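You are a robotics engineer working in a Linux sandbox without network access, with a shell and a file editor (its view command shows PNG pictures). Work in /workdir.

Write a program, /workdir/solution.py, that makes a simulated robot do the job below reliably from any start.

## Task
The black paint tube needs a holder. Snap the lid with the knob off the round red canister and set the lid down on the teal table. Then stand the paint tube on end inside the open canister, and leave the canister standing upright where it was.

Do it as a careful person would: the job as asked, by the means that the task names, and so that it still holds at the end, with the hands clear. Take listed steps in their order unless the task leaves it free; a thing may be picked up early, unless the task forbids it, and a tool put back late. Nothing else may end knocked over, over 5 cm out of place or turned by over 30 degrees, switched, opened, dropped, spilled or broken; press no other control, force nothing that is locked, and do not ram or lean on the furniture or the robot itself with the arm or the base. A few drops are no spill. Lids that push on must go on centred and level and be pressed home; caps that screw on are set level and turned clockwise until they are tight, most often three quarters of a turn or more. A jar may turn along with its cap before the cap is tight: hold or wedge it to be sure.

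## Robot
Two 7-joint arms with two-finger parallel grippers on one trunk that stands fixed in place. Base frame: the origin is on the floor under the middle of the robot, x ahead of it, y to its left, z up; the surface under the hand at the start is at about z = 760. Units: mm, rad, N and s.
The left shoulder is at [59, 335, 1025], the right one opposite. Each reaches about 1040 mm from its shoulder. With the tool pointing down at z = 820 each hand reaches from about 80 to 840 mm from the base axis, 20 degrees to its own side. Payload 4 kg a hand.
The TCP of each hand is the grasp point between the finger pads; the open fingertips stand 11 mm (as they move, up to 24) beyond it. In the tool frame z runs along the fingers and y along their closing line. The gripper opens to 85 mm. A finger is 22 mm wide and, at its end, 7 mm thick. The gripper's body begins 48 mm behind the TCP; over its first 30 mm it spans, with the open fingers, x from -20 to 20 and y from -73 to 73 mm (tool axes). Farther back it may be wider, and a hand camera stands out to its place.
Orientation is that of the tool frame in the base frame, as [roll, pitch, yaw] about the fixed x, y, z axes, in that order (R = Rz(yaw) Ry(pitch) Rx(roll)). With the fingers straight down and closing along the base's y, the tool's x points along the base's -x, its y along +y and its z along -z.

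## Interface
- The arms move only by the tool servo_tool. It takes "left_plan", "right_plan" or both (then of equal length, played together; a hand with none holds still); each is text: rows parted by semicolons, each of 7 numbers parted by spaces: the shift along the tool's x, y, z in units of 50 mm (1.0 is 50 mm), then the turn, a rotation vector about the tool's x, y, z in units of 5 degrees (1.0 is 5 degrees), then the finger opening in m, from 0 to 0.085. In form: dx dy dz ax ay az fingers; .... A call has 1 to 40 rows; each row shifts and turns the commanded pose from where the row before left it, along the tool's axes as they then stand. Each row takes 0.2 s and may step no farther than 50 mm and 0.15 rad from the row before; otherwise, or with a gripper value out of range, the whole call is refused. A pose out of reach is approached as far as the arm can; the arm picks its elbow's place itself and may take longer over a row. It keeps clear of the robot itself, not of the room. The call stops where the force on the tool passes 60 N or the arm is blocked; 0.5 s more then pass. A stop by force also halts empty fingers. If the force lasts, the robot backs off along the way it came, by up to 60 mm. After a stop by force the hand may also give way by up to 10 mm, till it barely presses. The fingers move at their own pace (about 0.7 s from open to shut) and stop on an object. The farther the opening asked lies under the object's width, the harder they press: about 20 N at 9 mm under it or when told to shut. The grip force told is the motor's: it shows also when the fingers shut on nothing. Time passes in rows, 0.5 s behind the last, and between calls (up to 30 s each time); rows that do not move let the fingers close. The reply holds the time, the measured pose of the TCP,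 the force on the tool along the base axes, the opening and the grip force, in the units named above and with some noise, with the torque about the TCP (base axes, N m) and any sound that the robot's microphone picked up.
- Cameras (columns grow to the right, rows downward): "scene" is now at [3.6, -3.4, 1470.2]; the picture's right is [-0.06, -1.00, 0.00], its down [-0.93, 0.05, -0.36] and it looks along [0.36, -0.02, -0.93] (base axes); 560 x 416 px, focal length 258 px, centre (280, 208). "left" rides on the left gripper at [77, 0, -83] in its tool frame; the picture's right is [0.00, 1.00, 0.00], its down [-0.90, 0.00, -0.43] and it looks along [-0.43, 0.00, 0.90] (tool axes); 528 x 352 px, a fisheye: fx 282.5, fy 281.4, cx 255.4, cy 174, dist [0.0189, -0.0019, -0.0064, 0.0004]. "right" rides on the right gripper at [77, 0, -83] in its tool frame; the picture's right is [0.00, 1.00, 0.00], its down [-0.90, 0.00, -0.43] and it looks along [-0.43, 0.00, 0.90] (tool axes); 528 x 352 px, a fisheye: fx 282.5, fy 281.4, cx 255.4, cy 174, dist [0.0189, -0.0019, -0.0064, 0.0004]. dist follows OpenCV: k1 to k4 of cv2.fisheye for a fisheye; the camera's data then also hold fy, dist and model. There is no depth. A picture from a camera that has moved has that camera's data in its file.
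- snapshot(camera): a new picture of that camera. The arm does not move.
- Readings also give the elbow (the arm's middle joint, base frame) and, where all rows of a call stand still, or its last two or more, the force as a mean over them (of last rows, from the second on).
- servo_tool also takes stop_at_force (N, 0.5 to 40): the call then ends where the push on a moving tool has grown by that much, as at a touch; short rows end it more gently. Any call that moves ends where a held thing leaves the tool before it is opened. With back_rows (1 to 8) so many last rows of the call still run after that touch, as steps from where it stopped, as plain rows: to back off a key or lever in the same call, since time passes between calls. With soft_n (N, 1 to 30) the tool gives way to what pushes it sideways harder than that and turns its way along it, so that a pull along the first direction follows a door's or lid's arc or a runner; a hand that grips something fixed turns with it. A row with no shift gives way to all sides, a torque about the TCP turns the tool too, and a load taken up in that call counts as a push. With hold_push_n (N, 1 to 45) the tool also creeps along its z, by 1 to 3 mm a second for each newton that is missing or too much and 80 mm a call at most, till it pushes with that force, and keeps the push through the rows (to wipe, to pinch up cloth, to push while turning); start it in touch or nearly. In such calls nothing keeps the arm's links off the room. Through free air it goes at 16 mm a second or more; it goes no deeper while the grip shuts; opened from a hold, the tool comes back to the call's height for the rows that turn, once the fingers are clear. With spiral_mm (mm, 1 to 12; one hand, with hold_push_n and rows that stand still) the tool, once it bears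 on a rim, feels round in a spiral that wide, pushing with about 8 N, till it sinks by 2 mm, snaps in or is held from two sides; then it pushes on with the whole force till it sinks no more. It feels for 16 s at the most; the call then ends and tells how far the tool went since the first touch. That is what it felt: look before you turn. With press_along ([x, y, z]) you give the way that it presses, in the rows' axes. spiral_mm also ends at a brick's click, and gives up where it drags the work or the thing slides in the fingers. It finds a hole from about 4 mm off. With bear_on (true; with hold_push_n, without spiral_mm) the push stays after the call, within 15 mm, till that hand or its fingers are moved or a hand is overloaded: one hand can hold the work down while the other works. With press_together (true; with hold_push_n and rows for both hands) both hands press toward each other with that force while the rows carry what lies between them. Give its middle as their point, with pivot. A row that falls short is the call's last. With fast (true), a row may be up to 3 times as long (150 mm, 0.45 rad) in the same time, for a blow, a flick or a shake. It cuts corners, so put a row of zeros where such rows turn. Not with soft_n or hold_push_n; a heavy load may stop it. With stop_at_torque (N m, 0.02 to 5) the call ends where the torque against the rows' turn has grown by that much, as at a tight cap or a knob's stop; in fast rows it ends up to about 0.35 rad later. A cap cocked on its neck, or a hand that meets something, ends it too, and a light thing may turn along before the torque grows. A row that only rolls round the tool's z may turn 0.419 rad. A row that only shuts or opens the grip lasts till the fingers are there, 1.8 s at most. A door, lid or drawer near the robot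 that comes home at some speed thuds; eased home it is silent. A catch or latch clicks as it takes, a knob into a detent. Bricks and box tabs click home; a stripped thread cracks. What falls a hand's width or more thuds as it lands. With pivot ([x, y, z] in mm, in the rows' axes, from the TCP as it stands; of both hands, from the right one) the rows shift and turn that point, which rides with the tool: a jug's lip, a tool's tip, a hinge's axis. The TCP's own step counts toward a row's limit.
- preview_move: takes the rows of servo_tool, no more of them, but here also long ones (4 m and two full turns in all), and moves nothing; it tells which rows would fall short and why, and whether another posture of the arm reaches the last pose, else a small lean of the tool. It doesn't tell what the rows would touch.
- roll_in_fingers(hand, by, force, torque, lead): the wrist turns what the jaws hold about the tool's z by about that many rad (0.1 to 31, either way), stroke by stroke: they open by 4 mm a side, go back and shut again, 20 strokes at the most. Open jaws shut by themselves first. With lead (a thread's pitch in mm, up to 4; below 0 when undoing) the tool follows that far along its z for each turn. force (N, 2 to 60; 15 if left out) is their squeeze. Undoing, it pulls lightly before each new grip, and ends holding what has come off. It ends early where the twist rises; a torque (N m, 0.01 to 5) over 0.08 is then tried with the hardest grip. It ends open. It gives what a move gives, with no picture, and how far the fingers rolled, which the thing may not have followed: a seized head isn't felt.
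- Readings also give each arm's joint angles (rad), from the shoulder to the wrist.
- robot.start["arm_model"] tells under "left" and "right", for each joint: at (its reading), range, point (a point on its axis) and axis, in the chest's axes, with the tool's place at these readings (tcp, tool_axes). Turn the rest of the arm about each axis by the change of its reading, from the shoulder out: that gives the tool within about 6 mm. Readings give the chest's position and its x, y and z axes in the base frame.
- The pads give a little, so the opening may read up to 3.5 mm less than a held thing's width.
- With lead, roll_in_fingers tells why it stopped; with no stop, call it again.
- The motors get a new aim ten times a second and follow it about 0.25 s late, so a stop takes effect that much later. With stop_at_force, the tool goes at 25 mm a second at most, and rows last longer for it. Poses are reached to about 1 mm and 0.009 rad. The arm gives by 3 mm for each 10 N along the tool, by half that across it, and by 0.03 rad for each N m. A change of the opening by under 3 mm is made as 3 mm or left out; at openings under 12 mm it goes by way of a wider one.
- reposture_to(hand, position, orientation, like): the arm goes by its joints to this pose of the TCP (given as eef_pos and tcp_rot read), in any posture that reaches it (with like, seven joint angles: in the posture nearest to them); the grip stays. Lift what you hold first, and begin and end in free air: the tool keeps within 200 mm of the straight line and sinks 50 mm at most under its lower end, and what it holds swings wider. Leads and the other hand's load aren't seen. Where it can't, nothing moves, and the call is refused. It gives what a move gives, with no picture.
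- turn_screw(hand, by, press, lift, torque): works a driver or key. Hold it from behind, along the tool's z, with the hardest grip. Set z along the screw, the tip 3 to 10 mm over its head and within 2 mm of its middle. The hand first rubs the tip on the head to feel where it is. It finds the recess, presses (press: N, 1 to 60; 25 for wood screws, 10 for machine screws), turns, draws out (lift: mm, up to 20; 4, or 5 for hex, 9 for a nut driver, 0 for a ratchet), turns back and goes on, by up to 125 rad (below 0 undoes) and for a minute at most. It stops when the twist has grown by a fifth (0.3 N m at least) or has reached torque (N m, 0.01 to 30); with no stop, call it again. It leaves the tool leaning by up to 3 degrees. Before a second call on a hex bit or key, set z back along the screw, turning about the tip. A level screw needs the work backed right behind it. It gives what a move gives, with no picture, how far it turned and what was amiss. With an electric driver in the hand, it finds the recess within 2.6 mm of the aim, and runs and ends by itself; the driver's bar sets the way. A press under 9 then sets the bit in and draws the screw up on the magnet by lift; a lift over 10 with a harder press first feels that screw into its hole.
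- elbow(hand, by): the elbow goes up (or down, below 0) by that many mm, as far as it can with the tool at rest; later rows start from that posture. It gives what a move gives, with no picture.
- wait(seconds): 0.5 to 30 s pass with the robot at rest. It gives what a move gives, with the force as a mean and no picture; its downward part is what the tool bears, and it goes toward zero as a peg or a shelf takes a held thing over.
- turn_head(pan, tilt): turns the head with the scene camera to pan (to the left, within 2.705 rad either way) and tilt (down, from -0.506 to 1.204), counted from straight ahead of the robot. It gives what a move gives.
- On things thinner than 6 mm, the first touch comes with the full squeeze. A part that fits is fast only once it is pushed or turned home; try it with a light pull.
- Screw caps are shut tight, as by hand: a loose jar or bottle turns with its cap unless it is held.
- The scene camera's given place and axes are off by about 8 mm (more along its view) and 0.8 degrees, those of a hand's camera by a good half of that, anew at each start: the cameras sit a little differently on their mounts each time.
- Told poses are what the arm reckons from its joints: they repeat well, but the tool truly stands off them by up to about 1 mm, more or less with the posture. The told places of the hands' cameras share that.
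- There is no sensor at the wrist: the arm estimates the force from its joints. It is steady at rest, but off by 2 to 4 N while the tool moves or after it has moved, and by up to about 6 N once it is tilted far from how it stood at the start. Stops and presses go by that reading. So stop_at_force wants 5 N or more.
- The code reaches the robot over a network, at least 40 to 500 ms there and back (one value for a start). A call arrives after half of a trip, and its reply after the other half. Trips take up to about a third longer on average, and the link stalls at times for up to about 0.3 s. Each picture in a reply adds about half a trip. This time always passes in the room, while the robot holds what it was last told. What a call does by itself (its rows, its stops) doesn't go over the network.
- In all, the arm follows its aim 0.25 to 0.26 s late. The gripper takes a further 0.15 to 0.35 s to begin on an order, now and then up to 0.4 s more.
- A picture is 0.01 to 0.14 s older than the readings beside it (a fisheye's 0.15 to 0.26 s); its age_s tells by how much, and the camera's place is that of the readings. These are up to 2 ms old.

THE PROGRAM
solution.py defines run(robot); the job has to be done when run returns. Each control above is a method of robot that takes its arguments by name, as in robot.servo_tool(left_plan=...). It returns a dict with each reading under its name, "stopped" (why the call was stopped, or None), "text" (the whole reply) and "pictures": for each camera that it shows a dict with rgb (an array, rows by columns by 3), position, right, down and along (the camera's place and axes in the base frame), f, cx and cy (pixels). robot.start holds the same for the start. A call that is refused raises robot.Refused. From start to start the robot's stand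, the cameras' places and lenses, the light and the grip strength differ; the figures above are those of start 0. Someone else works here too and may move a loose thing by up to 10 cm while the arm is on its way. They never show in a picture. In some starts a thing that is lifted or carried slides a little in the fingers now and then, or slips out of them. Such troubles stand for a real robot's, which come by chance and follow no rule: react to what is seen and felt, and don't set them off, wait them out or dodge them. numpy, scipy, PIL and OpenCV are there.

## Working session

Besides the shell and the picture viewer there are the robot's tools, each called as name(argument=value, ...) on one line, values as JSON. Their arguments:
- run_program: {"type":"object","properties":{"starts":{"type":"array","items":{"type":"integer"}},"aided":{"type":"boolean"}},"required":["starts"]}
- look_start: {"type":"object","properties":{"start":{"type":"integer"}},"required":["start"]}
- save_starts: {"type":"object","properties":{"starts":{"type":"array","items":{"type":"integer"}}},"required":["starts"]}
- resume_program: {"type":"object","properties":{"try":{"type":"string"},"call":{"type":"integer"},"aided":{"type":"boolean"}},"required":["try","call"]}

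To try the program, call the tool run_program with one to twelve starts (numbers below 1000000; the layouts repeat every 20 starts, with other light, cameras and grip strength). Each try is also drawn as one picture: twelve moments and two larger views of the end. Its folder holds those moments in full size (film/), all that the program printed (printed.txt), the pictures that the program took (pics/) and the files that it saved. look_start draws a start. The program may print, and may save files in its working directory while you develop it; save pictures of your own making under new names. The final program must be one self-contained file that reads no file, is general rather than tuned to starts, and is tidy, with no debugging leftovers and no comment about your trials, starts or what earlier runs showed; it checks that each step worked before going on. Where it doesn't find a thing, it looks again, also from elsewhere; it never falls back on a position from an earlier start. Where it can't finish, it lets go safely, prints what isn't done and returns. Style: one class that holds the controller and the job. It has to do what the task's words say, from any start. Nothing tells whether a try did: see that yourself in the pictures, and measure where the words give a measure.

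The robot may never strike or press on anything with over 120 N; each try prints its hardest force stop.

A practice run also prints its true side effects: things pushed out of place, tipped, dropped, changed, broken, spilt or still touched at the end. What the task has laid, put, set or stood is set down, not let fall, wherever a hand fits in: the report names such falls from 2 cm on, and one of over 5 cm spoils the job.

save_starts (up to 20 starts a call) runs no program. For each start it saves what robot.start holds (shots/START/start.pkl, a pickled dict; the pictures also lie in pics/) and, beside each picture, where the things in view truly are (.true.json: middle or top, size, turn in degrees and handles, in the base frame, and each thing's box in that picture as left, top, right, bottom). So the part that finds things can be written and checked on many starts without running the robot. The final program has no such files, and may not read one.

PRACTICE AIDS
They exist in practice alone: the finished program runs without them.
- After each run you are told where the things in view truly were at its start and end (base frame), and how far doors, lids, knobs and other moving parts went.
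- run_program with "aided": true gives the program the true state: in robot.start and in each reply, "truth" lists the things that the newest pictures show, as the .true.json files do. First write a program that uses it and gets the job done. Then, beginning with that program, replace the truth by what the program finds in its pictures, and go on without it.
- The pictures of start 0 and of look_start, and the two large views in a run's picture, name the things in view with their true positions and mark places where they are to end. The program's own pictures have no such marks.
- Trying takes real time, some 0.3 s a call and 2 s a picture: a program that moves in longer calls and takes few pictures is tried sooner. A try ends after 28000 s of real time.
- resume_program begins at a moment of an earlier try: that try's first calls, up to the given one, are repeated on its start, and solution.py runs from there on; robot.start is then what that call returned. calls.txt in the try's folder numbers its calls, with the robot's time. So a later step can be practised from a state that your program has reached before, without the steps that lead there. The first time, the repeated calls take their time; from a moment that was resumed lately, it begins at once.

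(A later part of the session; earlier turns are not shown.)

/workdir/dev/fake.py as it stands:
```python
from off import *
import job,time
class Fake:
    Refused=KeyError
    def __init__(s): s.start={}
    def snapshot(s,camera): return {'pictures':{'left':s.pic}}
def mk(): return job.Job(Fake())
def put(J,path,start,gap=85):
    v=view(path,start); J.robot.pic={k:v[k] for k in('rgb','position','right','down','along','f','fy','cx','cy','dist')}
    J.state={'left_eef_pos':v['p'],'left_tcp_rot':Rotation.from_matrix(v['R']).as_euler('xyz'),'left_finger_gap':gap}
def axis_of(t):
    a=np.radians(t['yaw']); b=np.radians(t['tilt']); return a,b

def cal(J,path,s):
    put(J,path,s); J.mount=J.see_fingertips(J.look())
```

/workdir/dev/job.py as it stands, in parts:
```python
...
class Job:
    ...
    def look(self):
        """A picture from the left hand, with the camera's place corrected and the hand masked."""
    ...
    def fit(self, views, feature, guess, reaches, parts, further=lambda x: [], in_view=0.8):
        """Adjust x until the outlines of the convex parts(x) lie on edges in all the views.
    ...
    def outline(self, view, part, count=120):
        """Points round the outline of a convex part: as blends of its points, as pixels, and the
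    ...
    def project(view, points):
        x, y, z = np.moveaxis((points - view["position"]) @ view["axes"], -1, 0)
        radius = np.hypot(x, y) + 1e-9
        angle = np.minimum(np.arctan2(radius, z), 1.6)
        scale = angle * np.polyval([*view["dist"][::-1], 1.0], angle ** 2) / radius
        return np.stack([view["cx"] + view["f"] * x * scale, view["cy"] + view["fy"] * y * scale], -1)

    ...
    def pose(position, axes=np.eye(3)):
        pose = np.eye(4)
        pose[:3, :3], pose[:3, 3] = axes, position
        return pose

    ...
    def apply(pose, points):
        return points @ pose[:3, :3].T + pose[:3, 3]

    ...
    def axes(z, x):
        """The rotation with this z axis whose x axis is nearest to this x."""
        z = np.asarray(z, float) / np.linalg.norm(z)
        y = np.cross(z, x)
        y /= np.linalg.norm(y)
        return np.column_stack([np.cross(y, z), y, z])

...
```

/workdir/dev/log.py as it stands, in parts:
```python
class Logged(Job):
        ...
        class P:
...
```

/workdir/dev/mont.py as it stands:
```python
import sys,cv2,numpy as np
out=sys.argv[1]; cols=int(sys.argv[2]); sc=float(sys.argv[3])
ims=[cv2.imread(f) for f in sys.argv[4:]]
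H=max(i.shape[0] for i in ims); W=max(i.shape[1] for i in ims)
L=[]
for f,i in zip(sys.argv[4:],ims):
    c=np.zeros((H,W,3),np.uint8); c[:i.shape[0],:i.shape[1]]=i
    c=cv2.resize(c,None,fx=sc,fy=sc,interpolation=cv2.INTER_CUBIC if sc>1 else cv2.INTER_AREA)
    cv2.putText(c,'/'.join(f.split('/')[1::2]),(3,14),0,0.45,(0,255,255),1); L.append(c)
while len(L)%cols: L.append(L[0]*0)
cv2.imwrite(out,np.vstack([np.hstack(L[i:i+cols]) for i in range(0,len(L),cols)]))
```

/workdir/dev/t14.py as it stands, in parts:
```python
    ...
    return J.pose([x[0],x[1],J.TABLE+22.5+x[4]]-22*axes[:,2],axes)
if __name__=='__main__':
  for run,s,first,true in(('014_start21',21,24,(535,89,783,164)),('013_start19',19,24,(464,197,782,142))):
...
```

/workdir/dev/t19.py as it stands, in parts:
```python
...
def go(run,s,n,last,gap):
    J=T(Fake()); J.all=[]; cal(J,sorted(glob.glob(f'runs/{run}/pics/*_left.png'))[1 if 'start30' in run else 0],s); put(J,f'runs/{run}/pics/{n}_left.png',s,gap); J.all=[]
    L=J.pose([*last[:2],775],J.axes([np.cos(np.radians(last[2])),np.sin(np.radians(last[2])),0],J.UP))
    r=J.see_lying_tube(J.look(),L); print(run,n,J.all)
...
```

```bash
cd /workdir; cat > dev/t22.py <<'E'
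from fake import *
def views(run,s,names):
    J=mk(); cal(J,f'runs/033_start{s}/pics/005_left.png',s); V=[]
    for n,g in names: put(J,f'runs/{run}/pics/{n}_left.png',s,g); V.append(J.look())
    return J,V
def lying(J,x):
    a=np.radians(x[2]); return J.pose([x[0],x[1],760+x[3]],J.axes([np.cos(a),np.sin(a),0],J.UP)@Rotation.from_euler('zy',[x[5],x[4]],degrees=True).as_matrix())
def show(J,V,P,out):
    ims=[]
    for v in V:
        im=cv2.resize(v['rgb'][:,:,::-1],None,fx=2,fy=2,interpolation=cv2.INTER_CUBIC); c=J.project(v,P[:3,3])
        for u in J.outline(v,J.apply(P,J.tube_model))[1]: cv2.circle(im,tuple(np.round((u+.5)*2-.5).astype(int).tolist()),1,(0,255,255),-1)
        x0=int(np.clip(2*c[0]-170,0,1056-340)); ims.append(im[:640,x0:x0+340])
    cv2.imwrite(out,np.hstack(ims))
if __name__=='__main__':
    print([os.path.basename(p)[:3] for p in sorted(glob.glob('runs/035_start29/pics/*_left.png'))][10:22])
    J,V=views('035_start29',29,[('115',85),('117',85),('120',85),('123',60)])
    for g in([380,-95,-17,15,0,0],[380,-95,-17,5.5,15,180]):
        x,t=J.fit(V,'dark',g,(12,6,3,3),lambda x:[J.apply(lying(J,x),J.tube_model)]); print(x,t)
    show(J,V,lying(J,x),'v/a.png')
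E
python3 dev/t22.py
```

```text
['105', '112', '115', '117', '120', '123', '126', '133', '137', '139', '141', '144']
[378.8 -93.3 -17.2  10.6   1.1  -4. ] 0.625
[381.2 -94.4 -16.9   1.   14.2 181.7] 0.725
```

View /workdir/v/a.png

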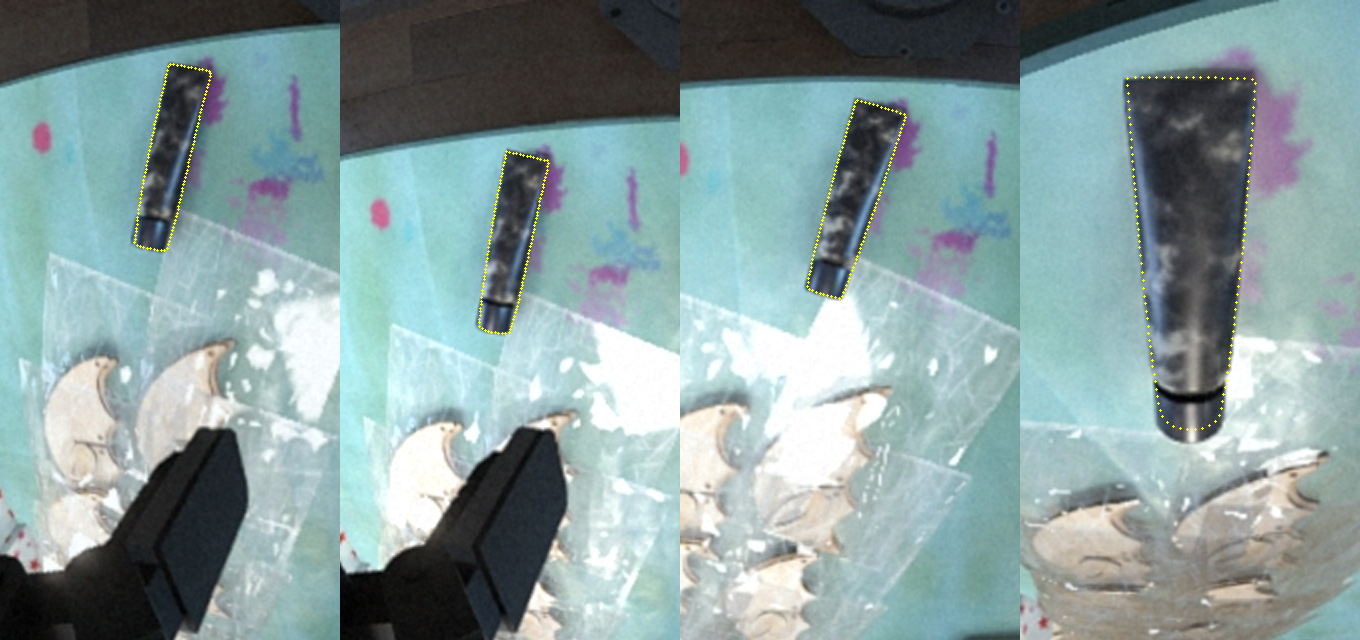

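```bash
cd /workdir; tail -10 /tmp/l | cut -c1-120; P=$(ls runs/036_start29/pics/*_left.png | tail -3); echo $P; python3 dev/mont.py v/a.png 3 0.9 $P runs/035_start29/pics/155_left.png runs/035_start29/pics/157_left.png $(ls runs/026_start21/pics/*_left.png | tail -1)
```

```text
t=166.8 play [421.6 122.1 867.7] [-0.23, -0.87, -0.44] gap 60.0 
 TRUE canister [420. 111. 800. 0. 90.]
 TRUE paint tube [421. 124. 834. 88. 80.]
t=168.0 play [439.4 192.1 902.9] [-0.22, -0.87, -0.44] gap 60.0 
 TRUE paint tube [420. 121. 833. 90. 86.]
t=169.0 play [439.3 192.2 959.4] [-0.22, -0.87, -0.44] gap 60.0 
t=170.3 play [439.3 192. 960.4] [-0.23, -0.87, -0.44] gap 85.2 
 see_standing_tube None
LETGO
t=171.6 play [439.1 191.8 969.7] [-0.23, -0.87, -0.43] gap 85.2 
runs/036_start29/pics/120_left.png runs/036_start29/pics/125_left.png runs/036_start29/pics/130_left.png
```

View /workdir/v/a.png

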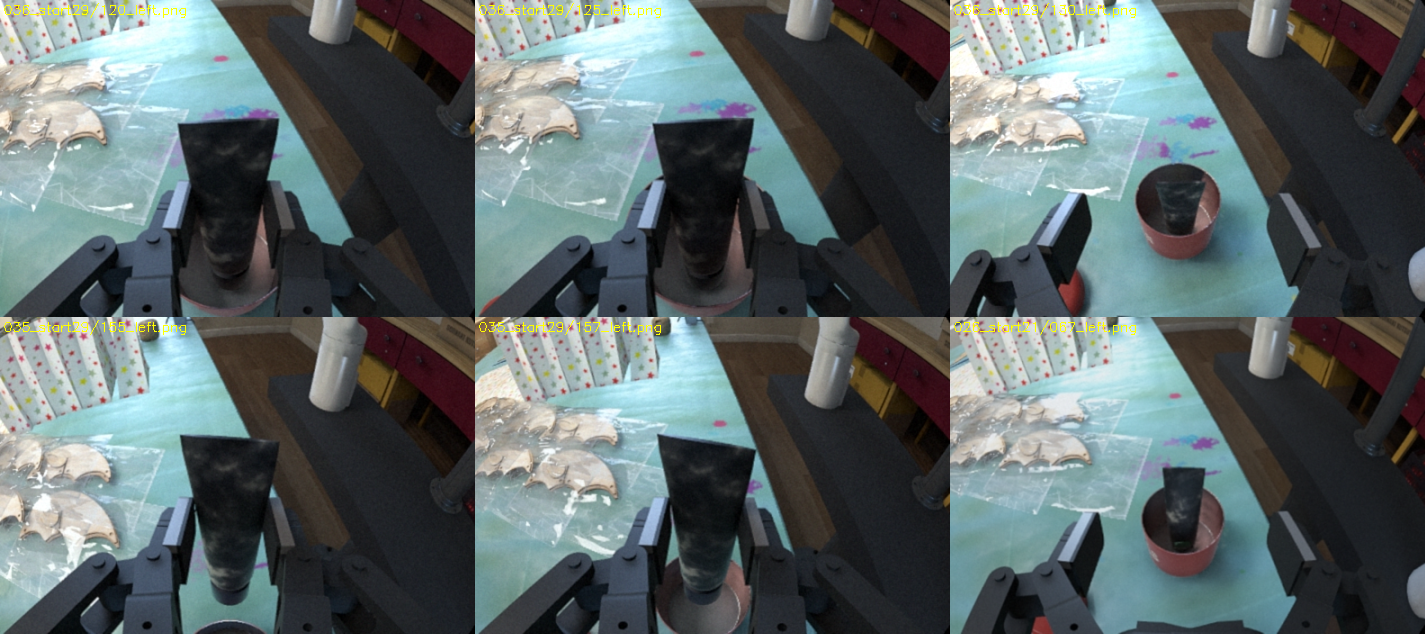

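```bash
cd /workdir; cat > dev/t23.py <<'E'
from t22 import *
def models(J):
    tail=np.array([-14.5,0,-69.3]); ax=np.array([0,0,42])-tail
    return {'n':J.tube_model,'f':Rotation.from_rotvec(np.pi*ax/np.linalg.norm(ax)).apply(J.tube_model-tail)+tail}
def ly(J,x): return J.pose([x[0],x[1],775],J.axes([np.cos(x[2]),np.sin(x[2]),0],J.UP))
def test(run,s,names,true):
    J,V=views(run,s,names); a=np.radians(true[2]); d=np.array([np.cos(a),np.sin(a)])
    for (n,g),v in zip(names,V):
        o=[]
        for k,m in models(J).items():
            for off in(-6,6):
                x,t=J.fit([v],'dark',(*(true[:2]+off*d),a),(12,6,3,3),lambda x:[J.apply(ly(J,x),m)]); o.append('%s %.2f ax %5.1f'%(k,t,(x[:2]-true[:2])@d))
        print(run,n,round(v['hand'][2,3]-760),*o,sep=' | ')
    return J,V
J,V=test('035_start29',29,[('117',85),('120',85),('123',85),('126',60),('141',85),('144',60)],np.array([380,-95,-17]))
test('034_start29',29,[('069',85),('074',85),('078',60)],np.array([378,-96,113]))
P=[os.path.basename(p)[:3] for p in sorted(glob.glob('runs/033_start29/pics/*_left.png'))]; print(P)
test('033_start29',29,[(P[-3],85),(P[-2],85),(P[-1],60)],np.array([379,-140,-20]))
J.tube_model=models(J)['f']; show(J,V[1:],ly(J,[380,-95,np.radians(-17)]),'v/a.png')
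E
python3 dev/t23.py
```

```text
035_start29 | 117 | 320 | n 0.68 ax  -3.3 | n 0.68 ax  -3.3 | f 0.72 ax  -2.7 | f 0.71 ax  -2.7
035_start29 | 120 | 320 | n 0.72 ax  -2.2 | n 0.72 ax  -2.2 | f 0.73 ax  -1.1 | f 0.73 ax  -1.1
035_start29 | 123 | 107 | n 0.82 ax  -1.2 | n 0.82 ax  -1.2 | f 0.83 ax  -1.4 | f 0.82 ax  -1.4
035_start29 | 126 | 28 | n 0.50 ax  -1.4 | n 0.57 ax  11.4 | f 0.71 ax  -1.7 | f 0.63 ax  23.0
035_start29 | 141 | 320 | n 0.72 ax  -2.2 | n 0.72 ax  -2.2 | f 0.73 ax  -1.1 | f 0.73 ax  -1.1
035_start29 | 144 | 107 | n 0.82 ax  -1.7 | n 0.82 ax  -1.7 | f 0.83 ax  -1.9 | f 0.83 ax  -1.9
034_start29 | 069 | 320 | n 0.87 ax  -0.3 | n 0.87 ax  -0.3 | f 0.86 ax  -0.3 | f 0.86 ax  -0.3
034_start29 | 074 | 108 | n 0.74 ax   0.1 | n 0.75 ax   0.0 | f 0.75 ax   0.1 | f 0.75 ax   0.1
034_start29 | 078 | 29 | n 0.59 ax  -0.5 | n 0.60 ax  -0.5 | f 0.73 ax  -0.7 | f 0.72 ax  -0.7
['000', '005', '007', '009', '011', '015', '029', '033', '036', '039', '043']
033_start29 | 036 | 320 | n 0.89 ax   0.7 | n 0.89 ax   0.7 | f 0.89 ax   1.3 | f 0.89 ax   1.3
033_start29 | 039 | 108 | n 0.93 ax   0.0 | n 0.93 ax   0.0 | f 0.93 ax  -0.2 | f 0.93 ax  -0.2
033_start29 | 043 | 28 | n 0.93 ax  -0.9 | n 0.93 ax  -0.9 | f 0.89 ax  -1.1 | f 0.89 ax  -1.1
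```

View /workdir/v/a.png

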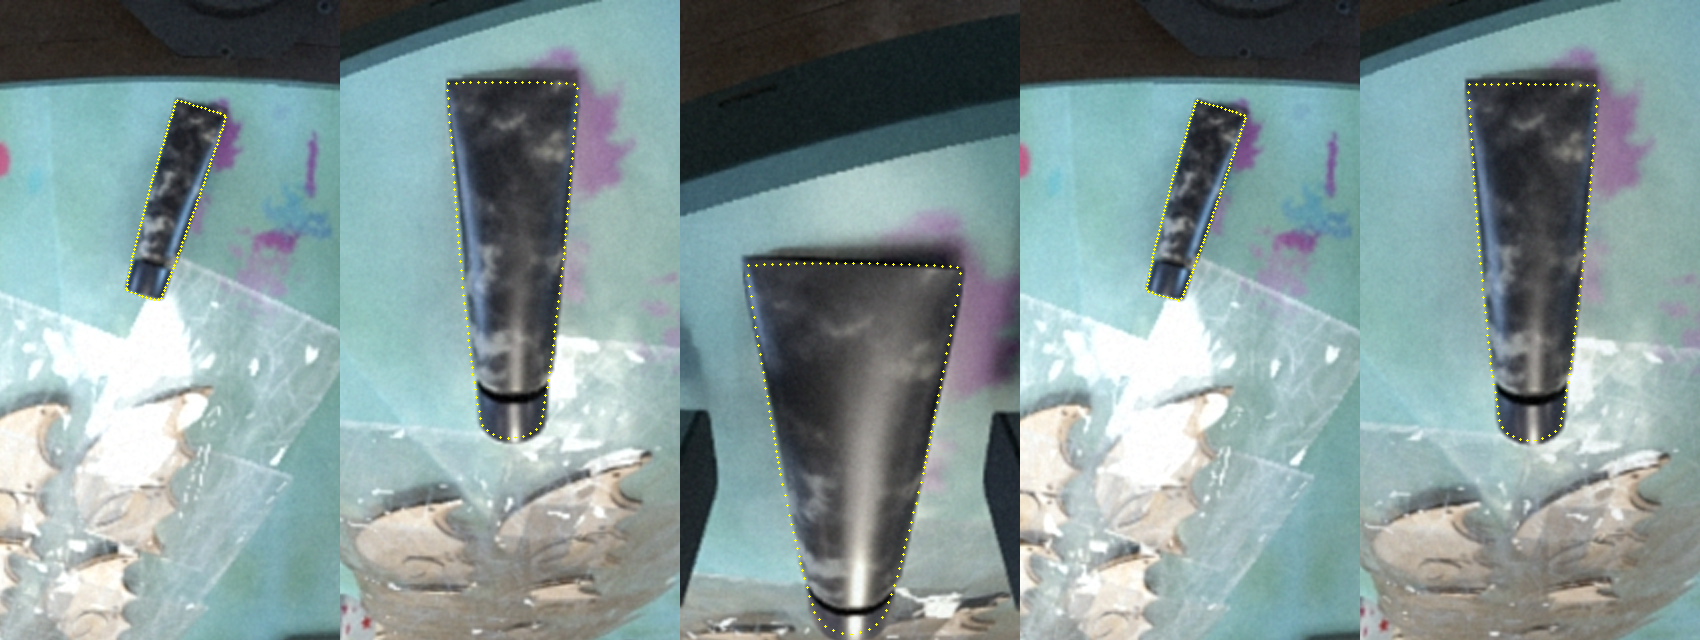

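```bash
cd /workdir; wc -l dev/job.py; cat dev/job.py
```

```text
821 dev/job.py
"""Take the lid off the red canister, set it on the table and stand the paint tube in the canister.

The left arm does the work and sees through its hand camera. A thing is found by fitting the
outline of its model to the picture. Poses are 4 x 4 matrices in the base frame, lengths are in mm.
A step that goes wrong raises RuntimeError; the hand then lets go safely and the step starts anew.
"""
import cv2
import numpy as np
from scipy.optimize import least_squares
from scipy.spatial.transform import Rotation


class Job:
    TABLE = 760.0
    UP = np.array([0.0, 0.0, 1.0])
    ATTEMPTS = 6

    # Models, as rings of (place on the axis, offset along x, radius along x, radius along y).
    CANISTER = [(0, 0, 43, 43), (80, 0, 43, 43)]
    LID = [(0, 0, 45.5, 45.5), (11, 0, 45.5, 45.5), (14, 0, 43.5, 43.5), (26, 0, 8, 8)]
    TUBE = [(-69.3, -14.5, 1, 18), (-10, -6, 9.5, 17.3), (42, 0, 14.8, 15.2), (68, 1, 13, 13)]
    FLOOR = 4.0          # over the canister's foot: its floor,
    SEAT = 66.0          # the edge of the lid when it is on,
    RIM = 80.0           # and its rim
    SKIRT = 6.5          # over the lid's edge: the middle of its skirt,
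    KNOB = 39.0          # its knob,
    KNOB_TOP = 44.0      # the knob's top,
    KNOB_GRIP = 49.0     # and the TCP when the fingertips reach the lid's dome
    CAP = np.array([0.0, 0.0, 69.5])       # points of the tube: z runs to the cap, x is its top
    BLOB = np.array([10.5, 0.0, 42.0])     # the dried green paint behind the cap
    WAIST = np.array([1.0, 0.0, -27.5])    # where the fingers hold it, clear of the canister's rim
    TUBE_GRIP_DIP = np.radians(65)         # between the fingers and the tube
    HAND_SIDE = np.array([0.26, 0.97, 0.0])    # where the hand is, seen from the standing tube

    OPEN = 85.0
    SHOULDER = np.array([59.0, 335.0])
    FAR_LOOK = 320.0     # the TCP's height over the table when it looks for a thing
    TURNING_HEIGHT = 250.0
    LOOKOUTS = [(350, 100), (350, -120), (520, 0), (520, 220), (330, 320)]
    LOOKOUT_RANGE = (300, -160), (560, 350)
    POSTURE = [-0.25, 0.4, -1.05, 1.5, 0.35, 1.45, 2.3]
    RIGHT_HAND_PARKED = (370.0, -460.0, 1200.0)
    MAP_PITCH = 4.0

    def __init__(self, robot):
        self.robot = robot
        self.state = robot.start
        self.opening = {"left": self.OPEN, "right": self.OPEN}
        self.canister_model = self.solid(self.CANISTER)
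        self.lid_model = self.solid(self.LID)
        self.skirt_model = self.solid(self.LID[:-1]) - self.SKIRT * self.UP
        self.closed_model = np.vstack([self.canister_model, self.lid_model + self.SEAT * self.UP])
        self.tube_model = self.solid(self.TUBE)
        self.map = np.dstack(np.meshgrid(np.arange(100, 850, self.MAP_PITCH),
                                         np.arange(-520, 600, self.MAP_PITCH), indexing="ij"))
        self.mount = np.eye(4)   # takes the hand camera, in the tool frame, to where it truly sits
        self.views = []          # the last two pictures
        self.bare = None         # on the map: 1 where the table is bare, 0 where it is not
        self.canister = None     # the middle of the canister's foot
        self.handled = set()     # the things that have been in the hand
        self.picked_at = None    # the hand's pose when it took what it now holds
        self.hold = None         # the held thing's pose in the tool frame
        self.held_width = 0.0

    # ------------------------------------------------------------------ the job

    def run(self):
        """The tube's step looks for itself whether the canister is open, so it is tried even if
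        a lid that has fallen could not be set down anew."""
        steps = {"setting the lid on the table": self.remove_lid,
                 "standing the paint tube in the canister": self.stand_tube}
        ready = self.persist(self.get_ready)
        undone = [name for name, step in steps.items() if not (ready and self.persist(step))]
        if undone:
            print(f"Not done: {'; '.join(undone)}.")
        else:
            print("Done: the lid lies on the table and the paint tube stands in the canister.")

    def persist(self, step):
        for _ in range(self.ATTEMPTS):
            try:
                step()
                return True
            except (RuntimeError, self.robot.Refused) as trouble:
                print(f"Setback: {trouble}")
                self.let_go()
        return False

    def let_go(self):
        """Put what the hand holds back where it was taken, and lift the hand clear."""
        try:
            if self.hold is not None:
                self.rise(210)
                self.travel(self.shifted(self.picked_at, 40 * self.UP))
        except (RuntimeError, self.robot.Refused) as trouble:
            print(f"Setback while putting back: {trouble}")
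        try:
            if self.hold is not None:
                self.move(self.at_height(self.hand(), 20), step=6, touch=6)
                self.release()
            self.rise(210)
        except (RuntimeError, self.robot.Refused) as trouble:
            print(f"Setback while letting go: {trouble}")

    def get_ready(self):
        right = self.hand("right")
        for place in ([*right[:2, 3], self.RIGHT_HAND_PARKED[2]], self.RIGHT_HAND_PARKED):
            self.play(self.rows(self.pose(place, right[:3, :3]), side="right"), side="right")
        self.mount = self.search("outline of the fingers", self.see_fingertips)

    def remove_lid(self):
        lid, spot = self.find_lid_and_spot()
        if self.is_hemmed_in(lid):
            print("The lid is left where it fell on the table: the hand has no room there.")
            return
        self.take_lid(lid)
        lid = self.set_lid_down(spot)
        if not self.is_on_table(self.home_in("lid", lid, self.see_lid, self.lid_grip)):
            raise RuntimeError("the lid is not seen lying on the table")

    def find_lid_and_spot(self):
        """Map the table from over the lid, again if a close look finds the lid elsewhere."""
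        lid = self.search("lid", self.see_lid, self.canister)
        for _ in range(self.ATTEMPTS):
            if self.canister is None or self.is_seated(lid):
                self.canister = self.under(lid)
            place = lid[:3, 3]
            spot = self.search("free spot", lambda view: self.see_free_spot(view, lid), place)
            if not self.is_hemmed_in(lid):
                lid = self.home_in("lid", lid, self.see_lid, self.lid_grip)
            if np.linalg.norm(lid[:3, 3] - place) < 30:
                return lid, spot
        raise RuntimeError("the lid does not stay in one place")

    def take_lid(self, lid):
        if self.is_knob_up(lid):
            self.reach(self.lid_grip(lid), 50)
            self.confirm("lid", lid, self.see_knob, 6)
            self.grasp("lid", lid, 18.5, 25)
        else:
            self.reach(self.lid_grip(lid), 36)
            self.grasp("lid", lid, 0.6, 12)

    def set_lid_down(self, spot):
        """Lift the lid over the canister's rim, carry it clear, and lower it until it touches."""
        def holding(place, height):
            return self.pose([*place, self.TABLE + height], self.picked_at[:3, :3])

        lid, start = self.hand() @ self.hold, self.hand()[:2, 3]
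        hang = self.KNOB_GRIP + (0 if self.is_knob_up(lid) else 20)
        end = spot + (start - lid[:2, 3]) / 2
        aside = start + (end - start) * 105 / max(np.linalg.norm(end - start), 105)
        clear = max(self.RIM + hang + 19, self.height(self.hand()) + 30)
        self.move(holding(start, clear), step=8)
        self.move(holding(aside, clear), step=25)
        touched = (self.move(holding(end, hang + 25), step=10, touch=8)
                   or self.move(holding(end, self.KNOB_GRIP - 12), step=3, touch=6))
        if not touched or self.height(self.hand()) > hang + 22:
            raise RuntimeError("the lid did not come down on the table")
        lid = self.hand() @ self.hold
        self.release()
        return lid

    def stand_tube(self):
        if "paint tube" in self.handled and self.tube_is_in_canister():
            return
        self.canister = self.search("open canister", self.see_canister, self.canister)
        tube = self.take_tube()
        if self.points_at_arm(tube):
            self.lay_tube_ahead(tube)
            self.take_tube()
        self.put_tube_in()
        self.move(self.hand() @ self.pose([0, 0, -80]))
        if not self.tube_is_in_canister():
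            raise RuntimeError("the paint tube is not seen standing in the canister")

    def take_tube(self):
        """Pick the tube up and tell how it lay."""
        tube = self.search("paint tube", self.see_lying_tube)
        tube = self.search("paint tube", self.see_lying_tube, tube[:3, 3])
        tube = self.home_in("paint tube", tube, self.see_lying_tube, self.tube_grip)
        self.reach(self.tube_grip(tube), 60)
        self.confirm("paint tube", tube, self.see_lying_tube, 7)
        self.grasp("paint tube", tube, 28, 42)
        self.move(self.shifted(self.hand(), 30 * self.UP), step=10)
        return tube

    def lay_tube_ahead(self, tube):
        """Lay the held tube down again, turned so that the arm reaches the slanted grip."""
        goal = self.pose(tube[:3, 3], self.axes([1, -0.3, 0], self.UP)) @ np.linalg.inv(self.hold)
        self.travel(self.shifted(goal, 35 * self.UP))
        if not self.move(self.shifted(goal, -10 * self.UP), step=3, touch=6):
            raise RuntimeError("the paint tube did not come down on the table")
        self.release()

    def put_tube_in(self):
        """Lower the held tube, plumb and cap first, until it stands on the canister's floor."""
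        def holding(height, beyond=0):
            tube = self.plumb(self.canister - beyond * self.HAND_SIDE, height)
            return tube @ np.linalg.inv(self.hold)

        for _ in range(self.ATTEMPTS):
            self.travel(holding(self.RIM + 30, beyond=70))
            self.measure_hold()
            self.move(holding(self.RIM + 25), step=25)
            if not self.canister_is_below(self.measure_hold()):
                self.canister = self.search("open canister", self.see_canister, self.canister)
                continue
            self.move(holding(self.RIM + 25))
            if self.move(holding(self.FLOOR + 15), step=5, touch=8):
                continue
            if not self.canister_is_below(self.measure_hold()):
                continue
            self.move(holding(self.FLOOR + 10))
            if self.move(holding(self.FLOOR - 12), step=2, touch=5):
                self.measure_hold()
                if self.turn_between(self.hand(), holding(self.FLOOR)) < 0.06:
                    self.release()
                    return
        raise RuntimeError("the paint tube could not be brought down in the canister")

    def tube_is_in_canister(self):
        tube = self.plumb(self.canister, self.FLOOR)
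        self.travel(self.at_height(self.tube_grip(tube) @ self.pose([0, 0, -80]), 200))
        return self.see_standing_tube(self.look(), tube) is not None

    # ------------------------------------------------------------------ poses of things and grips

    def is_knob_up(self, lid):
        return lid[2, 2] > 0

    def is_seated(self, lid):
        return self.is_knob_up(lid) and abs(self.height(lid) - self.SEAT) < 8

    def is_on_table(self, lid):
        lowest = self.apply(lid, np.vstack([self.lid_model, self.KNOB_TOP * self.UP]))[:, 2].min()
        ring = lid[:3, 3] + self.solid([(0, 0, 65, 65)])
        return lowest < self.TABLE + 8 and self.share_not_bare(ring) < 0.65

    def is_hemmed_in(self, lid):
        return self.is_on_table(lid) and self.crowding(self.lid_grip(lid)) > 0.03

    def crowding(self, grip):
        """How much of the table under the gripper is taken by other things."""
        outline = self.box(np.arange(-24, 25, 4), np.arange(-68, 69, 4), (0,))
        return self.share_not_bare(self.apply(grip, outline))

    def share_not_bare(self, points):
        cells = (points[None, :, :2] - self.map[0, 0]) / self.MAP_PITCH
        return np.mean(self.sample(self.bare, cells[..., ::-1]) < 0.1)

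    def lid_grip(self, lid):
        """The hand's pose for holding the lid, turned to where it has most room: by the knob or,
        if that is underneath, by the skirt where it is plumb."""
        grips = []
        for yaw in np.radians(np.arange(-30, 150, 10)):
            back = [-np.cos(yaw), -np.sin(yaw), 0]
            if self.is_knob_up(lid):
                knob = self.apply(lid, self.KNOB_GRIP * self.UP)
                grips.append((self.pose(knob, self.axes(-lid[:3, 2], back)), 0.02 * abs(yaw)))
                continue
            axes = self.axes(-self.UP, back)
            across = self.axes(lid[:3, 2], axes[:, 1])[:, 0]
            grips += [(self.pose(lid[:3, 3] + side * across + 13.5 * self.UP, axes),
                       0.02 * abs(yaw) + 5 * across[2] ** 2) for side in (-44.5, 44.5)]
        if self.is_seated(lid):
            return min(grips, key=lambda grip: grip[1])[0]
        return min(grips, key=lambda grip: grip[1] + self.crowding(grip[0]))[0]

    def points_at_arm(self, tube):
        towards = self.SHOULDER - tube[:2, 3]
        return tube[:2, 2] @ towards > 0.05 * np.linalg.norm(towards)

    def tube_grip(self, tube):
        """The hand's pose for holding the tube: slanted, so that the hand is clear of the table
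        when the tube lies and clear of the canister when it stands; straight down where the
        slant would take the wrist out of reach."""
        dip = np.pi / 2 if self.points_at_arm(tube) else self.TUBE_GRIP_DIP
        axes = self.axes([-np.sin(dip), 0, np.cos(dip)], [0, 0, -1])
        return tube @ self.pose(self.WAIST - 12.5 * axes[:, 2], axes)

    def plumb(self, place, height):
        """The tube's pose when it is balanced on end, with its cap that high over the place."""
        axes = self.axes(0.015 * self.HAND_SIDE - self.UP, self.HAND_SIDE)
        return self.pose([place[0], place[1], self.TABLE + height] - axes @ self.CAP, axes)

    # ------------------------------------------------------------------ getting hold of things

    def search(self, name, see, near=None):
        """Look down from over the place where the thing was last, then from elsewhere."""
        for place in ([] if near is None else [near]) + self.LOOKOUTS:
            self.reposture(self.over(np.clip(place[:2], *self.LOOKOUT_RANGE), self.FAR_LOOK))
            found = see(self.look())
            if found is not None:
                return found
        raise RuntimeError(f"the {name} was not found")

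    def home_in(self, name, thing, see, grip):
        """Hover over the thing until a close look agrees with the one before; return its pose."""
        for _ in range(self.ATTEMPTS):
            self.travel(self.shifted(grip(thing), 80 * self.UP))
            seen = see(self.look(), thing)
< truncated lines 305-526 >
...dian(yellow) + 0.06) & (red > 0.02)
        count, labels, stats, _ = cv2.connectedComponentsWithStats(wood.astype(np.uint8))
        if count < 2:
            return None
        label = 1 + stats[1:, cv2.CC_STAT_AREA].argmax()
        _, _, width, length, area = stats[label]
        if area < 150 or max(width, length) > 34:
            return None
        return lid @ self.pose(offsets[labels == label].mean(0) - self.KNOB * self.UP)

    def see_canister(self, view):
        """The middle of the foot of the open, upright canister."""
        guesses = [(x, y) for x, y, _ in self.candidates(view, "red", self.SEAT, 0, 43)]
        if self.canister is not None:
            guesses.append(self.canister[:2])
        if self.hold is not None:
            view = self.masked(view, [self.apply(view["hand"] @ self.hold, 1.1 * self.tube_model)])
        best, best_trust = None, 0.6
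        for guess in guesses:
            place, trust = self.fit([view], "red", guess, (12, 6, 3, 3),
                                    lambda x: [self.canister_model + [*x, self.TABLE]])
            foot = np.append(place, self.TABLE)
            lidless = all(self.see_knob(view, self.pose(foot + edge * self.UP)) is None
                          for edge in (0, self.SEAT))
            if trust > best_trust and lidless:
                best, best_trust = foot, trust
        return best

    def canister_is_below(self, view):
        """Whether, past the held tube, the canister's inside is seen where it should be."""
        view = self.masked(view, [self.apply(view["hand"] @ self.hold, 1.1 * self.tube_model)])
        disc = self.solid([(40, 0, radius, radius) for radius in range(6, 40, 4)])
        pixels = self.project(view, (self.canister + disc)[None])
        red = self.sample(view["red"], pixels)[self.sample(view["clear"], pixels) > 0.99]
        return len(red) > 10 and (red > -0.045).mean() > 0.9

    def see_free_spot(self, view, lid):
        """The place near the canister with the most bare, smooth teal table around it."""
        light = np.log(cv2.GaussianBlur(view["rgb"][..., 0].astype(np.float32), (0, 0), 1) + 30)
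        grain = np.abs(light - cv2.GaussianBlur(light, (0, 0), 2.5))
        bare = (view["red"] < -0.015) * view["clear"] * np.maximum(1 - grain / 0.05, 0)
        if not self.is_seated(lid):
            cv2.fillConvexPoly(bare, self.silhouette(view, self.apply(lid, 1.2 * self.lid_model)), 0.8)
        self.bare = self.from_above(view, bare, 0)
        room = cv2.GaussianBlur(self.bare, (0, 0), 50 / self.MAP_PITCH)
        distance = np.linalg.norm(self.map - self.canister[:2], axis=-1)
        spot = self.map[np.unravel_index(np.argmax(room - 0.0005 * distance), room.shape)]
        under = self.map[np.linalg.norm(self.map - spot, axis=-1) < 70]
        return spot if self.share_not_bare(under) < 0.03 else None

    def see_lying_tube(self, view, last=None):
        def lying(x):
            return self.pose([x[0], x[1], self.TABLE + 15],
                             self.axes([np.cos(x[2]), np.sin(x[2]), 0], self.UP))

        guesses = [(x, y, heading + flip) for x, y, heading in self.candidates(view, "dark", 10, 52, 17)
                   for flip in (0, np.pi)]
        if last is not None:
            guesses = [guess for guess in guesses if np.linalg.norm(guess[:2] - last[:2, 3]) < 60]
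            guesses.append((*last[:2, 3], np.arctan2(last[1, 2], last[0, 2])))
        best, best_trust = None, 0.62 if last is None else 0.45
        for guess in guesses:
            x, trust = self.fit([view], "dark", guess, (12, 6, 3, 3),
                                lambda x: [self.apply(lying(x), self.tube_model)])
            spine = self.apply(lying(x), self.box((0,), (-8, 0, 8), np.arange(-55, 30, 5)))
            reddish = self.sample(view["red"], self.project(view, spine[None])) > 0.15
            if trust > best_trust and reddish.mean() < 0.25:
                best, best_trust = lying(x), trust
        return best

    def measure_hold(self):
        """Look how the tube sits in the fingers, by its outline and its paint blob."""
        view = self.look()
        held = view["hand"] @ self.hold

        def slid(x):
            turn = Rotation.from_rotvec(np.radians(x[3:])).as_matrix()
            return held @ self.pose(self.WAIST + x[:3] - turn @ self.WAIST, turn)

        blob = self.see_blob(view, held)
        seen = view
        if blob is not None:
            seen = dict(view, clear=view["clear"].copy())
            cv2.circle(seen["clear"], blob.astype(int).tolist(), 32, 0, -1)

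        def further(x):
            off = 0 if blob is None else self.project(view, self.apply(slid(x), self.BLOB))[1] - blob[1]
            return np.r_[0.3 * x, [off] * 20]

        x, trust = self.fit([seen], "dark", np.zeros(6), (24, 12, 6, 3, 3),
                            lambda x: [self.apply(slid(x), self.tube_model)], further, in_view=0.4)
        if trust > 0.5:
            self.hold = np.linalg.inv(view["hand"]) @ slid(x)
        return view

    def see_blob(self, view, tube):
        """The pixel in the middle of the green paint on the tube."""
        u, v = self.project(view, self.apply(tube, self.BLOB)).astype(int)
        window = np.s_[max(v - 30, 0):v + 16, max(u - 28, 0):u + 29]
        green = cv2.GaussianBlur(np.minimum(view["yellow"], -1.5 * view["red"]), (0, 0), 1)[window]
        if green.size == 0 or green.max() < 0.07:
            return None
        _, labels, stats, middles = cv2.connectedComponentsWithStats(
            (green > 0.7 * green.max()).astype(np.uint8))
        label = labels.flat[green.argmax()]
        if not 15 < stats[label, cv2.CC_STAT_AREA] < 500:
            return None
        return middles[label] + [window[1].start, window[0].start]

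    def see_standing_tube(self, view, tube):
        cap = self.apply(tube, self.CAP)

        def standing(x):
            axes = Rotation.from_rotvec(np.radians(x[2:])).as_matrix() @ tube[:3, :3]
            return self.pose(cap + [x[0], x[1], 0] - axes @ self.CAP, axes)

        best, best_trust = None, 0.5
        for lean in self.box((0, -12, 12), (0, -12, 12), (0,)):
            x, trust = self.fit([view], "dark", [0, 0, *lean], (24, 12, 6, 3, 3),
                                lambda x: [self.apply(standing(x), self.tube_model)],
                                lambda x: np.tile(x * [0.5, 0.5, 0, 0, 0.01], 20))
            if trust > best_trust:
                best, best_trust = standing(x), trust
        return best

    # ------------------------------------------------------------------ working with pictures

    def from_above(self, view, image, height):
        """The image laid out on the map, as if all that it shows were that high over the table."""
        points = np.dstack([self.map, np.full(self.map.shape[:2], self.TABLE + height)])
        return self.sample(image, self.project(view, points))

    def candidates(self, view, feature, height, half_length, radius):
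        """(x, y, heading) of the few places where a disc or round-ended bar stands out most."""
        clear = self.from_above(view, view["clear"], height)
        values = self.from_above(view, view[feature], height) * clear
        span = np.arange(-25, 26) * self.MAP_PITCH
        dx, dy = np.meshgrid(span, span, indexing="ij")
        headings = np.arange(0, np.pi, np.pi / 18 if half_length else np.pi)
        scores = []
        for heading in headings:
            along = np.abs(dx * np.cos(heading) + dy * np.sin(heading))
            across = dy * np.cos(heading) - dx * np.sin(heading)
            outside = np.hypot(np.maximum(along - half_length, 0), across) - radius
            ring, means = (outside > 8) & (outside < 26), []
            for zone in (outside < -3, ring & (across > 0), ring & (across < 0)):
                kernel = (zone / zone.sum()).astype(np.float32)
                seen = cv2.filter2D(clear, -1, kernel)
                means.append(cv2.filter2D(values, -1, kernel) / np.where(seen > 0.5, seen, np.nan))
            scores.append(np.nan_to_num(means[0] - np.maximum(means[1], means[2])))
        score, heading = np.max(scores, 0), headings[np.argmax(scores, 0)]
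        found = []
        while len(found) < 5 and score.max() > 0.1:
            best = np.unravel_index(score.argmax(), score.shape)
            found.append((*self.map[best], heading[best]))
            score[np.linalg.norm(self.map - self.map[best], axis=-1) < 50] = 0
        return found

    def fit(self, views, feature, guess, reaches, parts, further=lambda x: [], in_view=0.8):
        """Adjust x until the outlines of the convex parts(x) lie on edges in all the views.

        There is a round for each reach; further(x) gives more residuals. Returns x and the share
        of the visible outline that lies on an edge, where at least in_view counts as visible.
        """
        x = np.array(guess, float)
        for reach in reaches:
            misses, found, visible = zip(*(self.edges(view, feature, parts(x), reach)
                                           for view in views))
            if np.mean(found, axis=1).min() < 0.15:
                return x, 0.0
            x = least_squares(
                lambda x: np.concatenate([miss(parts(x)) for miss in misses] + [further(x)]),
                x, loss="cauchy", f_scale=max(1.0, reach / 3), x_scale="jac", max_nfev=12).x
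        return x, min((np.abs(miss(parts(x))) < 1.5).sum() / max(seen.sum(), in_view * len(seen))
                      for miss, seen in zip(misses, visible))

    def edges(self, view, feature, parts, reach):
        """Look within reach (pixels) across the parts' outlines for where the feature falls off.

        Returns a function that tells by how much moved parts miss these edges, then which points
        of the outlines have an edge, and which are visible.
        """
        blends, pixels, normals = zip(*(self.outline(view, part) for part in parts))
        pixels, normals = np.vstack(pixels), np.vstack(normals)
        steps = np.arange(-reach - 1.5, reach + 1.6, 0.5)
        lines = pixels[:, None] + steps[:, None] * normals[:, None]
        values, clear = self.sample(view[feature], lines), self.sample(view["clear"], lines) > 0.99
        fall = (values[:, :-6] - values[:, 6:]) * (clear[:, :-6] & clear[:, 6:])
        near = np.abs(np.arange(fall.shape[1]) - fall.argmax(1)[:, None]) <= 4
        weights = np.maximum(fall - 0.6 * fall.max(1)[:, None], 0) * near + 1e-12
        edges = pixels + (weights @ steps[3:-3] / weights.sum(1))[:, None] * normals
        visible = clear[:, len(steps) // 2]
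        found = visible & (fall.max(1) > {"red": 0.06, "dark": 0.2}[feature])

        def miss(moved):
            points = np.vstack([blend @ part for blend, part in zip(blends, moved)])
            return ((self.project(view, points) - edges) * normals).sum(1)[found]

        return miss, found, visible

    def outline(self, view, part, count=120):
        """Points round the outline of a convex part: as blends of its points, as pixels, and the
        outward normals there."""
        rays = part - view["position"]
        rays = rays @ self.axes(rays.mean(0), view["axes"][:, 0])
        flat = (rays[:, :2] / np.maximum(rays[:, 2:], 1)).astype(np.float32)
        corners = cv2.convexHull(flat, returnPoints=False)[:, 0]
        corners = np.append(corners, corners[0])
        run = np.append(0, np.cumsum(np.linalg.norm(np.diff(flat[corners], axis=0), axis=1)))
        at = np.interp((np.arange(count) + 0.5) * run[-1] / count, run, np.arange(len(corners)))
        first, second = corners[at.astype(int)], corners[at.astype(int) + 1]
        blends = np.zeros((count, len(part)))
        blends[np.arange(count), first] = 1 - at % 1
        blends[np.arange(count), second] = at % 1
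        pixels = self.project(view, blends @ part)
        ahead = self.project(view, blends @ part + 0.01 * (part[second] - part[first])) - pixels
        ahead /= np.linalg.norm(ahead, axis=1, keepdims=True) + 1e-12
        return blends, pixels, ahead[:, ::-1] * [1, -1]

    def silhouette(self, view, part):
        return np.round(self.outline(view, part)[1]).astype(np.int32)

    def masked(self, view, parts):
        clear = view["clear"].copy()
        for part in parts:
            cv2.fillConvexPoly(clear, self.silhouette(view, part), 0)
        return dict(view, clear=clear)

    @staticmethod
    def project(view, points):
        x, y, z = np.moveaxis((points - view["position"]) @ view["axes"], -1, 0)
        radius = np.hypot(x, y) + 1e-9
        angle = np.minimum(np.arctan2(radius, z), 1.6)
        scale = angle * np.polyval([*view["dist"][::-1], 1.0], angle ** 2) / radius
        return np.stack([view["cx"] + view["f"] * x * scale, view["cy"] + view["fy"] * y * scale], -1)

    @staticmethod
    def sample(image, pixels):
        return cv2.remap(image, pixels.astype(np.float32), None, cv2.INTER_LINEAR)

    # ------------------------------------------------------------------ geometry

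    def over(self, place, height):
        """The pose with the fingers straight down, that high over the place on the table."""
        return self.pose([place[0], place[1], self.TABLE + height], self.axes(-self.UP, [-1, 0, 0]))

    def height(self, pose):
        return pose[2, 3] - self.TABLE

    def at_height(self, pose, height):
        return self.shifted(pose, (height - self.height(pose)) * self.UP)

    def shifted(self, pose, shift):
        return self.pose(shift) @ pose

    def under(self, pose):
        return self.at_height(pose, 0)[:3, 3]

    def apart(self, pose, other):
        """How far two poses lie from each other, within 70 mm along their axes."""
        ends = 70 * np.vstack([np.eye(3), -np.eye(3)])
        return np.linalg.norm(self.apply(pose, ends) - self.apply(other, ends), axis=1).max()

    @staticmethod
    def turn_between(pose, other):
        return Rotation.from_matrix(pose[:3, :3].T @ other[:3, :3]).magnitude()

    @staticmethod
    def pose(position, axes=np.eye(3)):
        pose = np.eye(4)
        pose[:3, :3], pose[:3, 3] = axes, position
        return pose

    @staticmethod
    def apply(pose, points):
        return points @ pose[:3, :3].T + pose[:3, 3]

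    @staticmethod
    def axes(z, x):
        """The rotation with this z axis whose x axis is nearest to this x."""
        z = np.asarray(z, float) / np.linalg.norm(z)
        y = np.cross(z, x)
        y /= np.linalg.norm(y)
        return np.column_stack([np.cross(y, z), y, z])

    @staticmethod
    def box(xs, ys, zs):
        return np.array([[x, y, z] for x in xs for y in ys for z in zs], float)

    @staticmethod
    def solid(rings):
        angles = np.linspace(0, 2 * np.pi, 36, endpoint=False)
        return np.array([[offset + x_radius * np.cos(angle), y_radius * np.sin(angle), z]
                         for z, offset, x_radius, y_radius in rings for angle in angles])


def run(robot):
    Job(robot).run()
```

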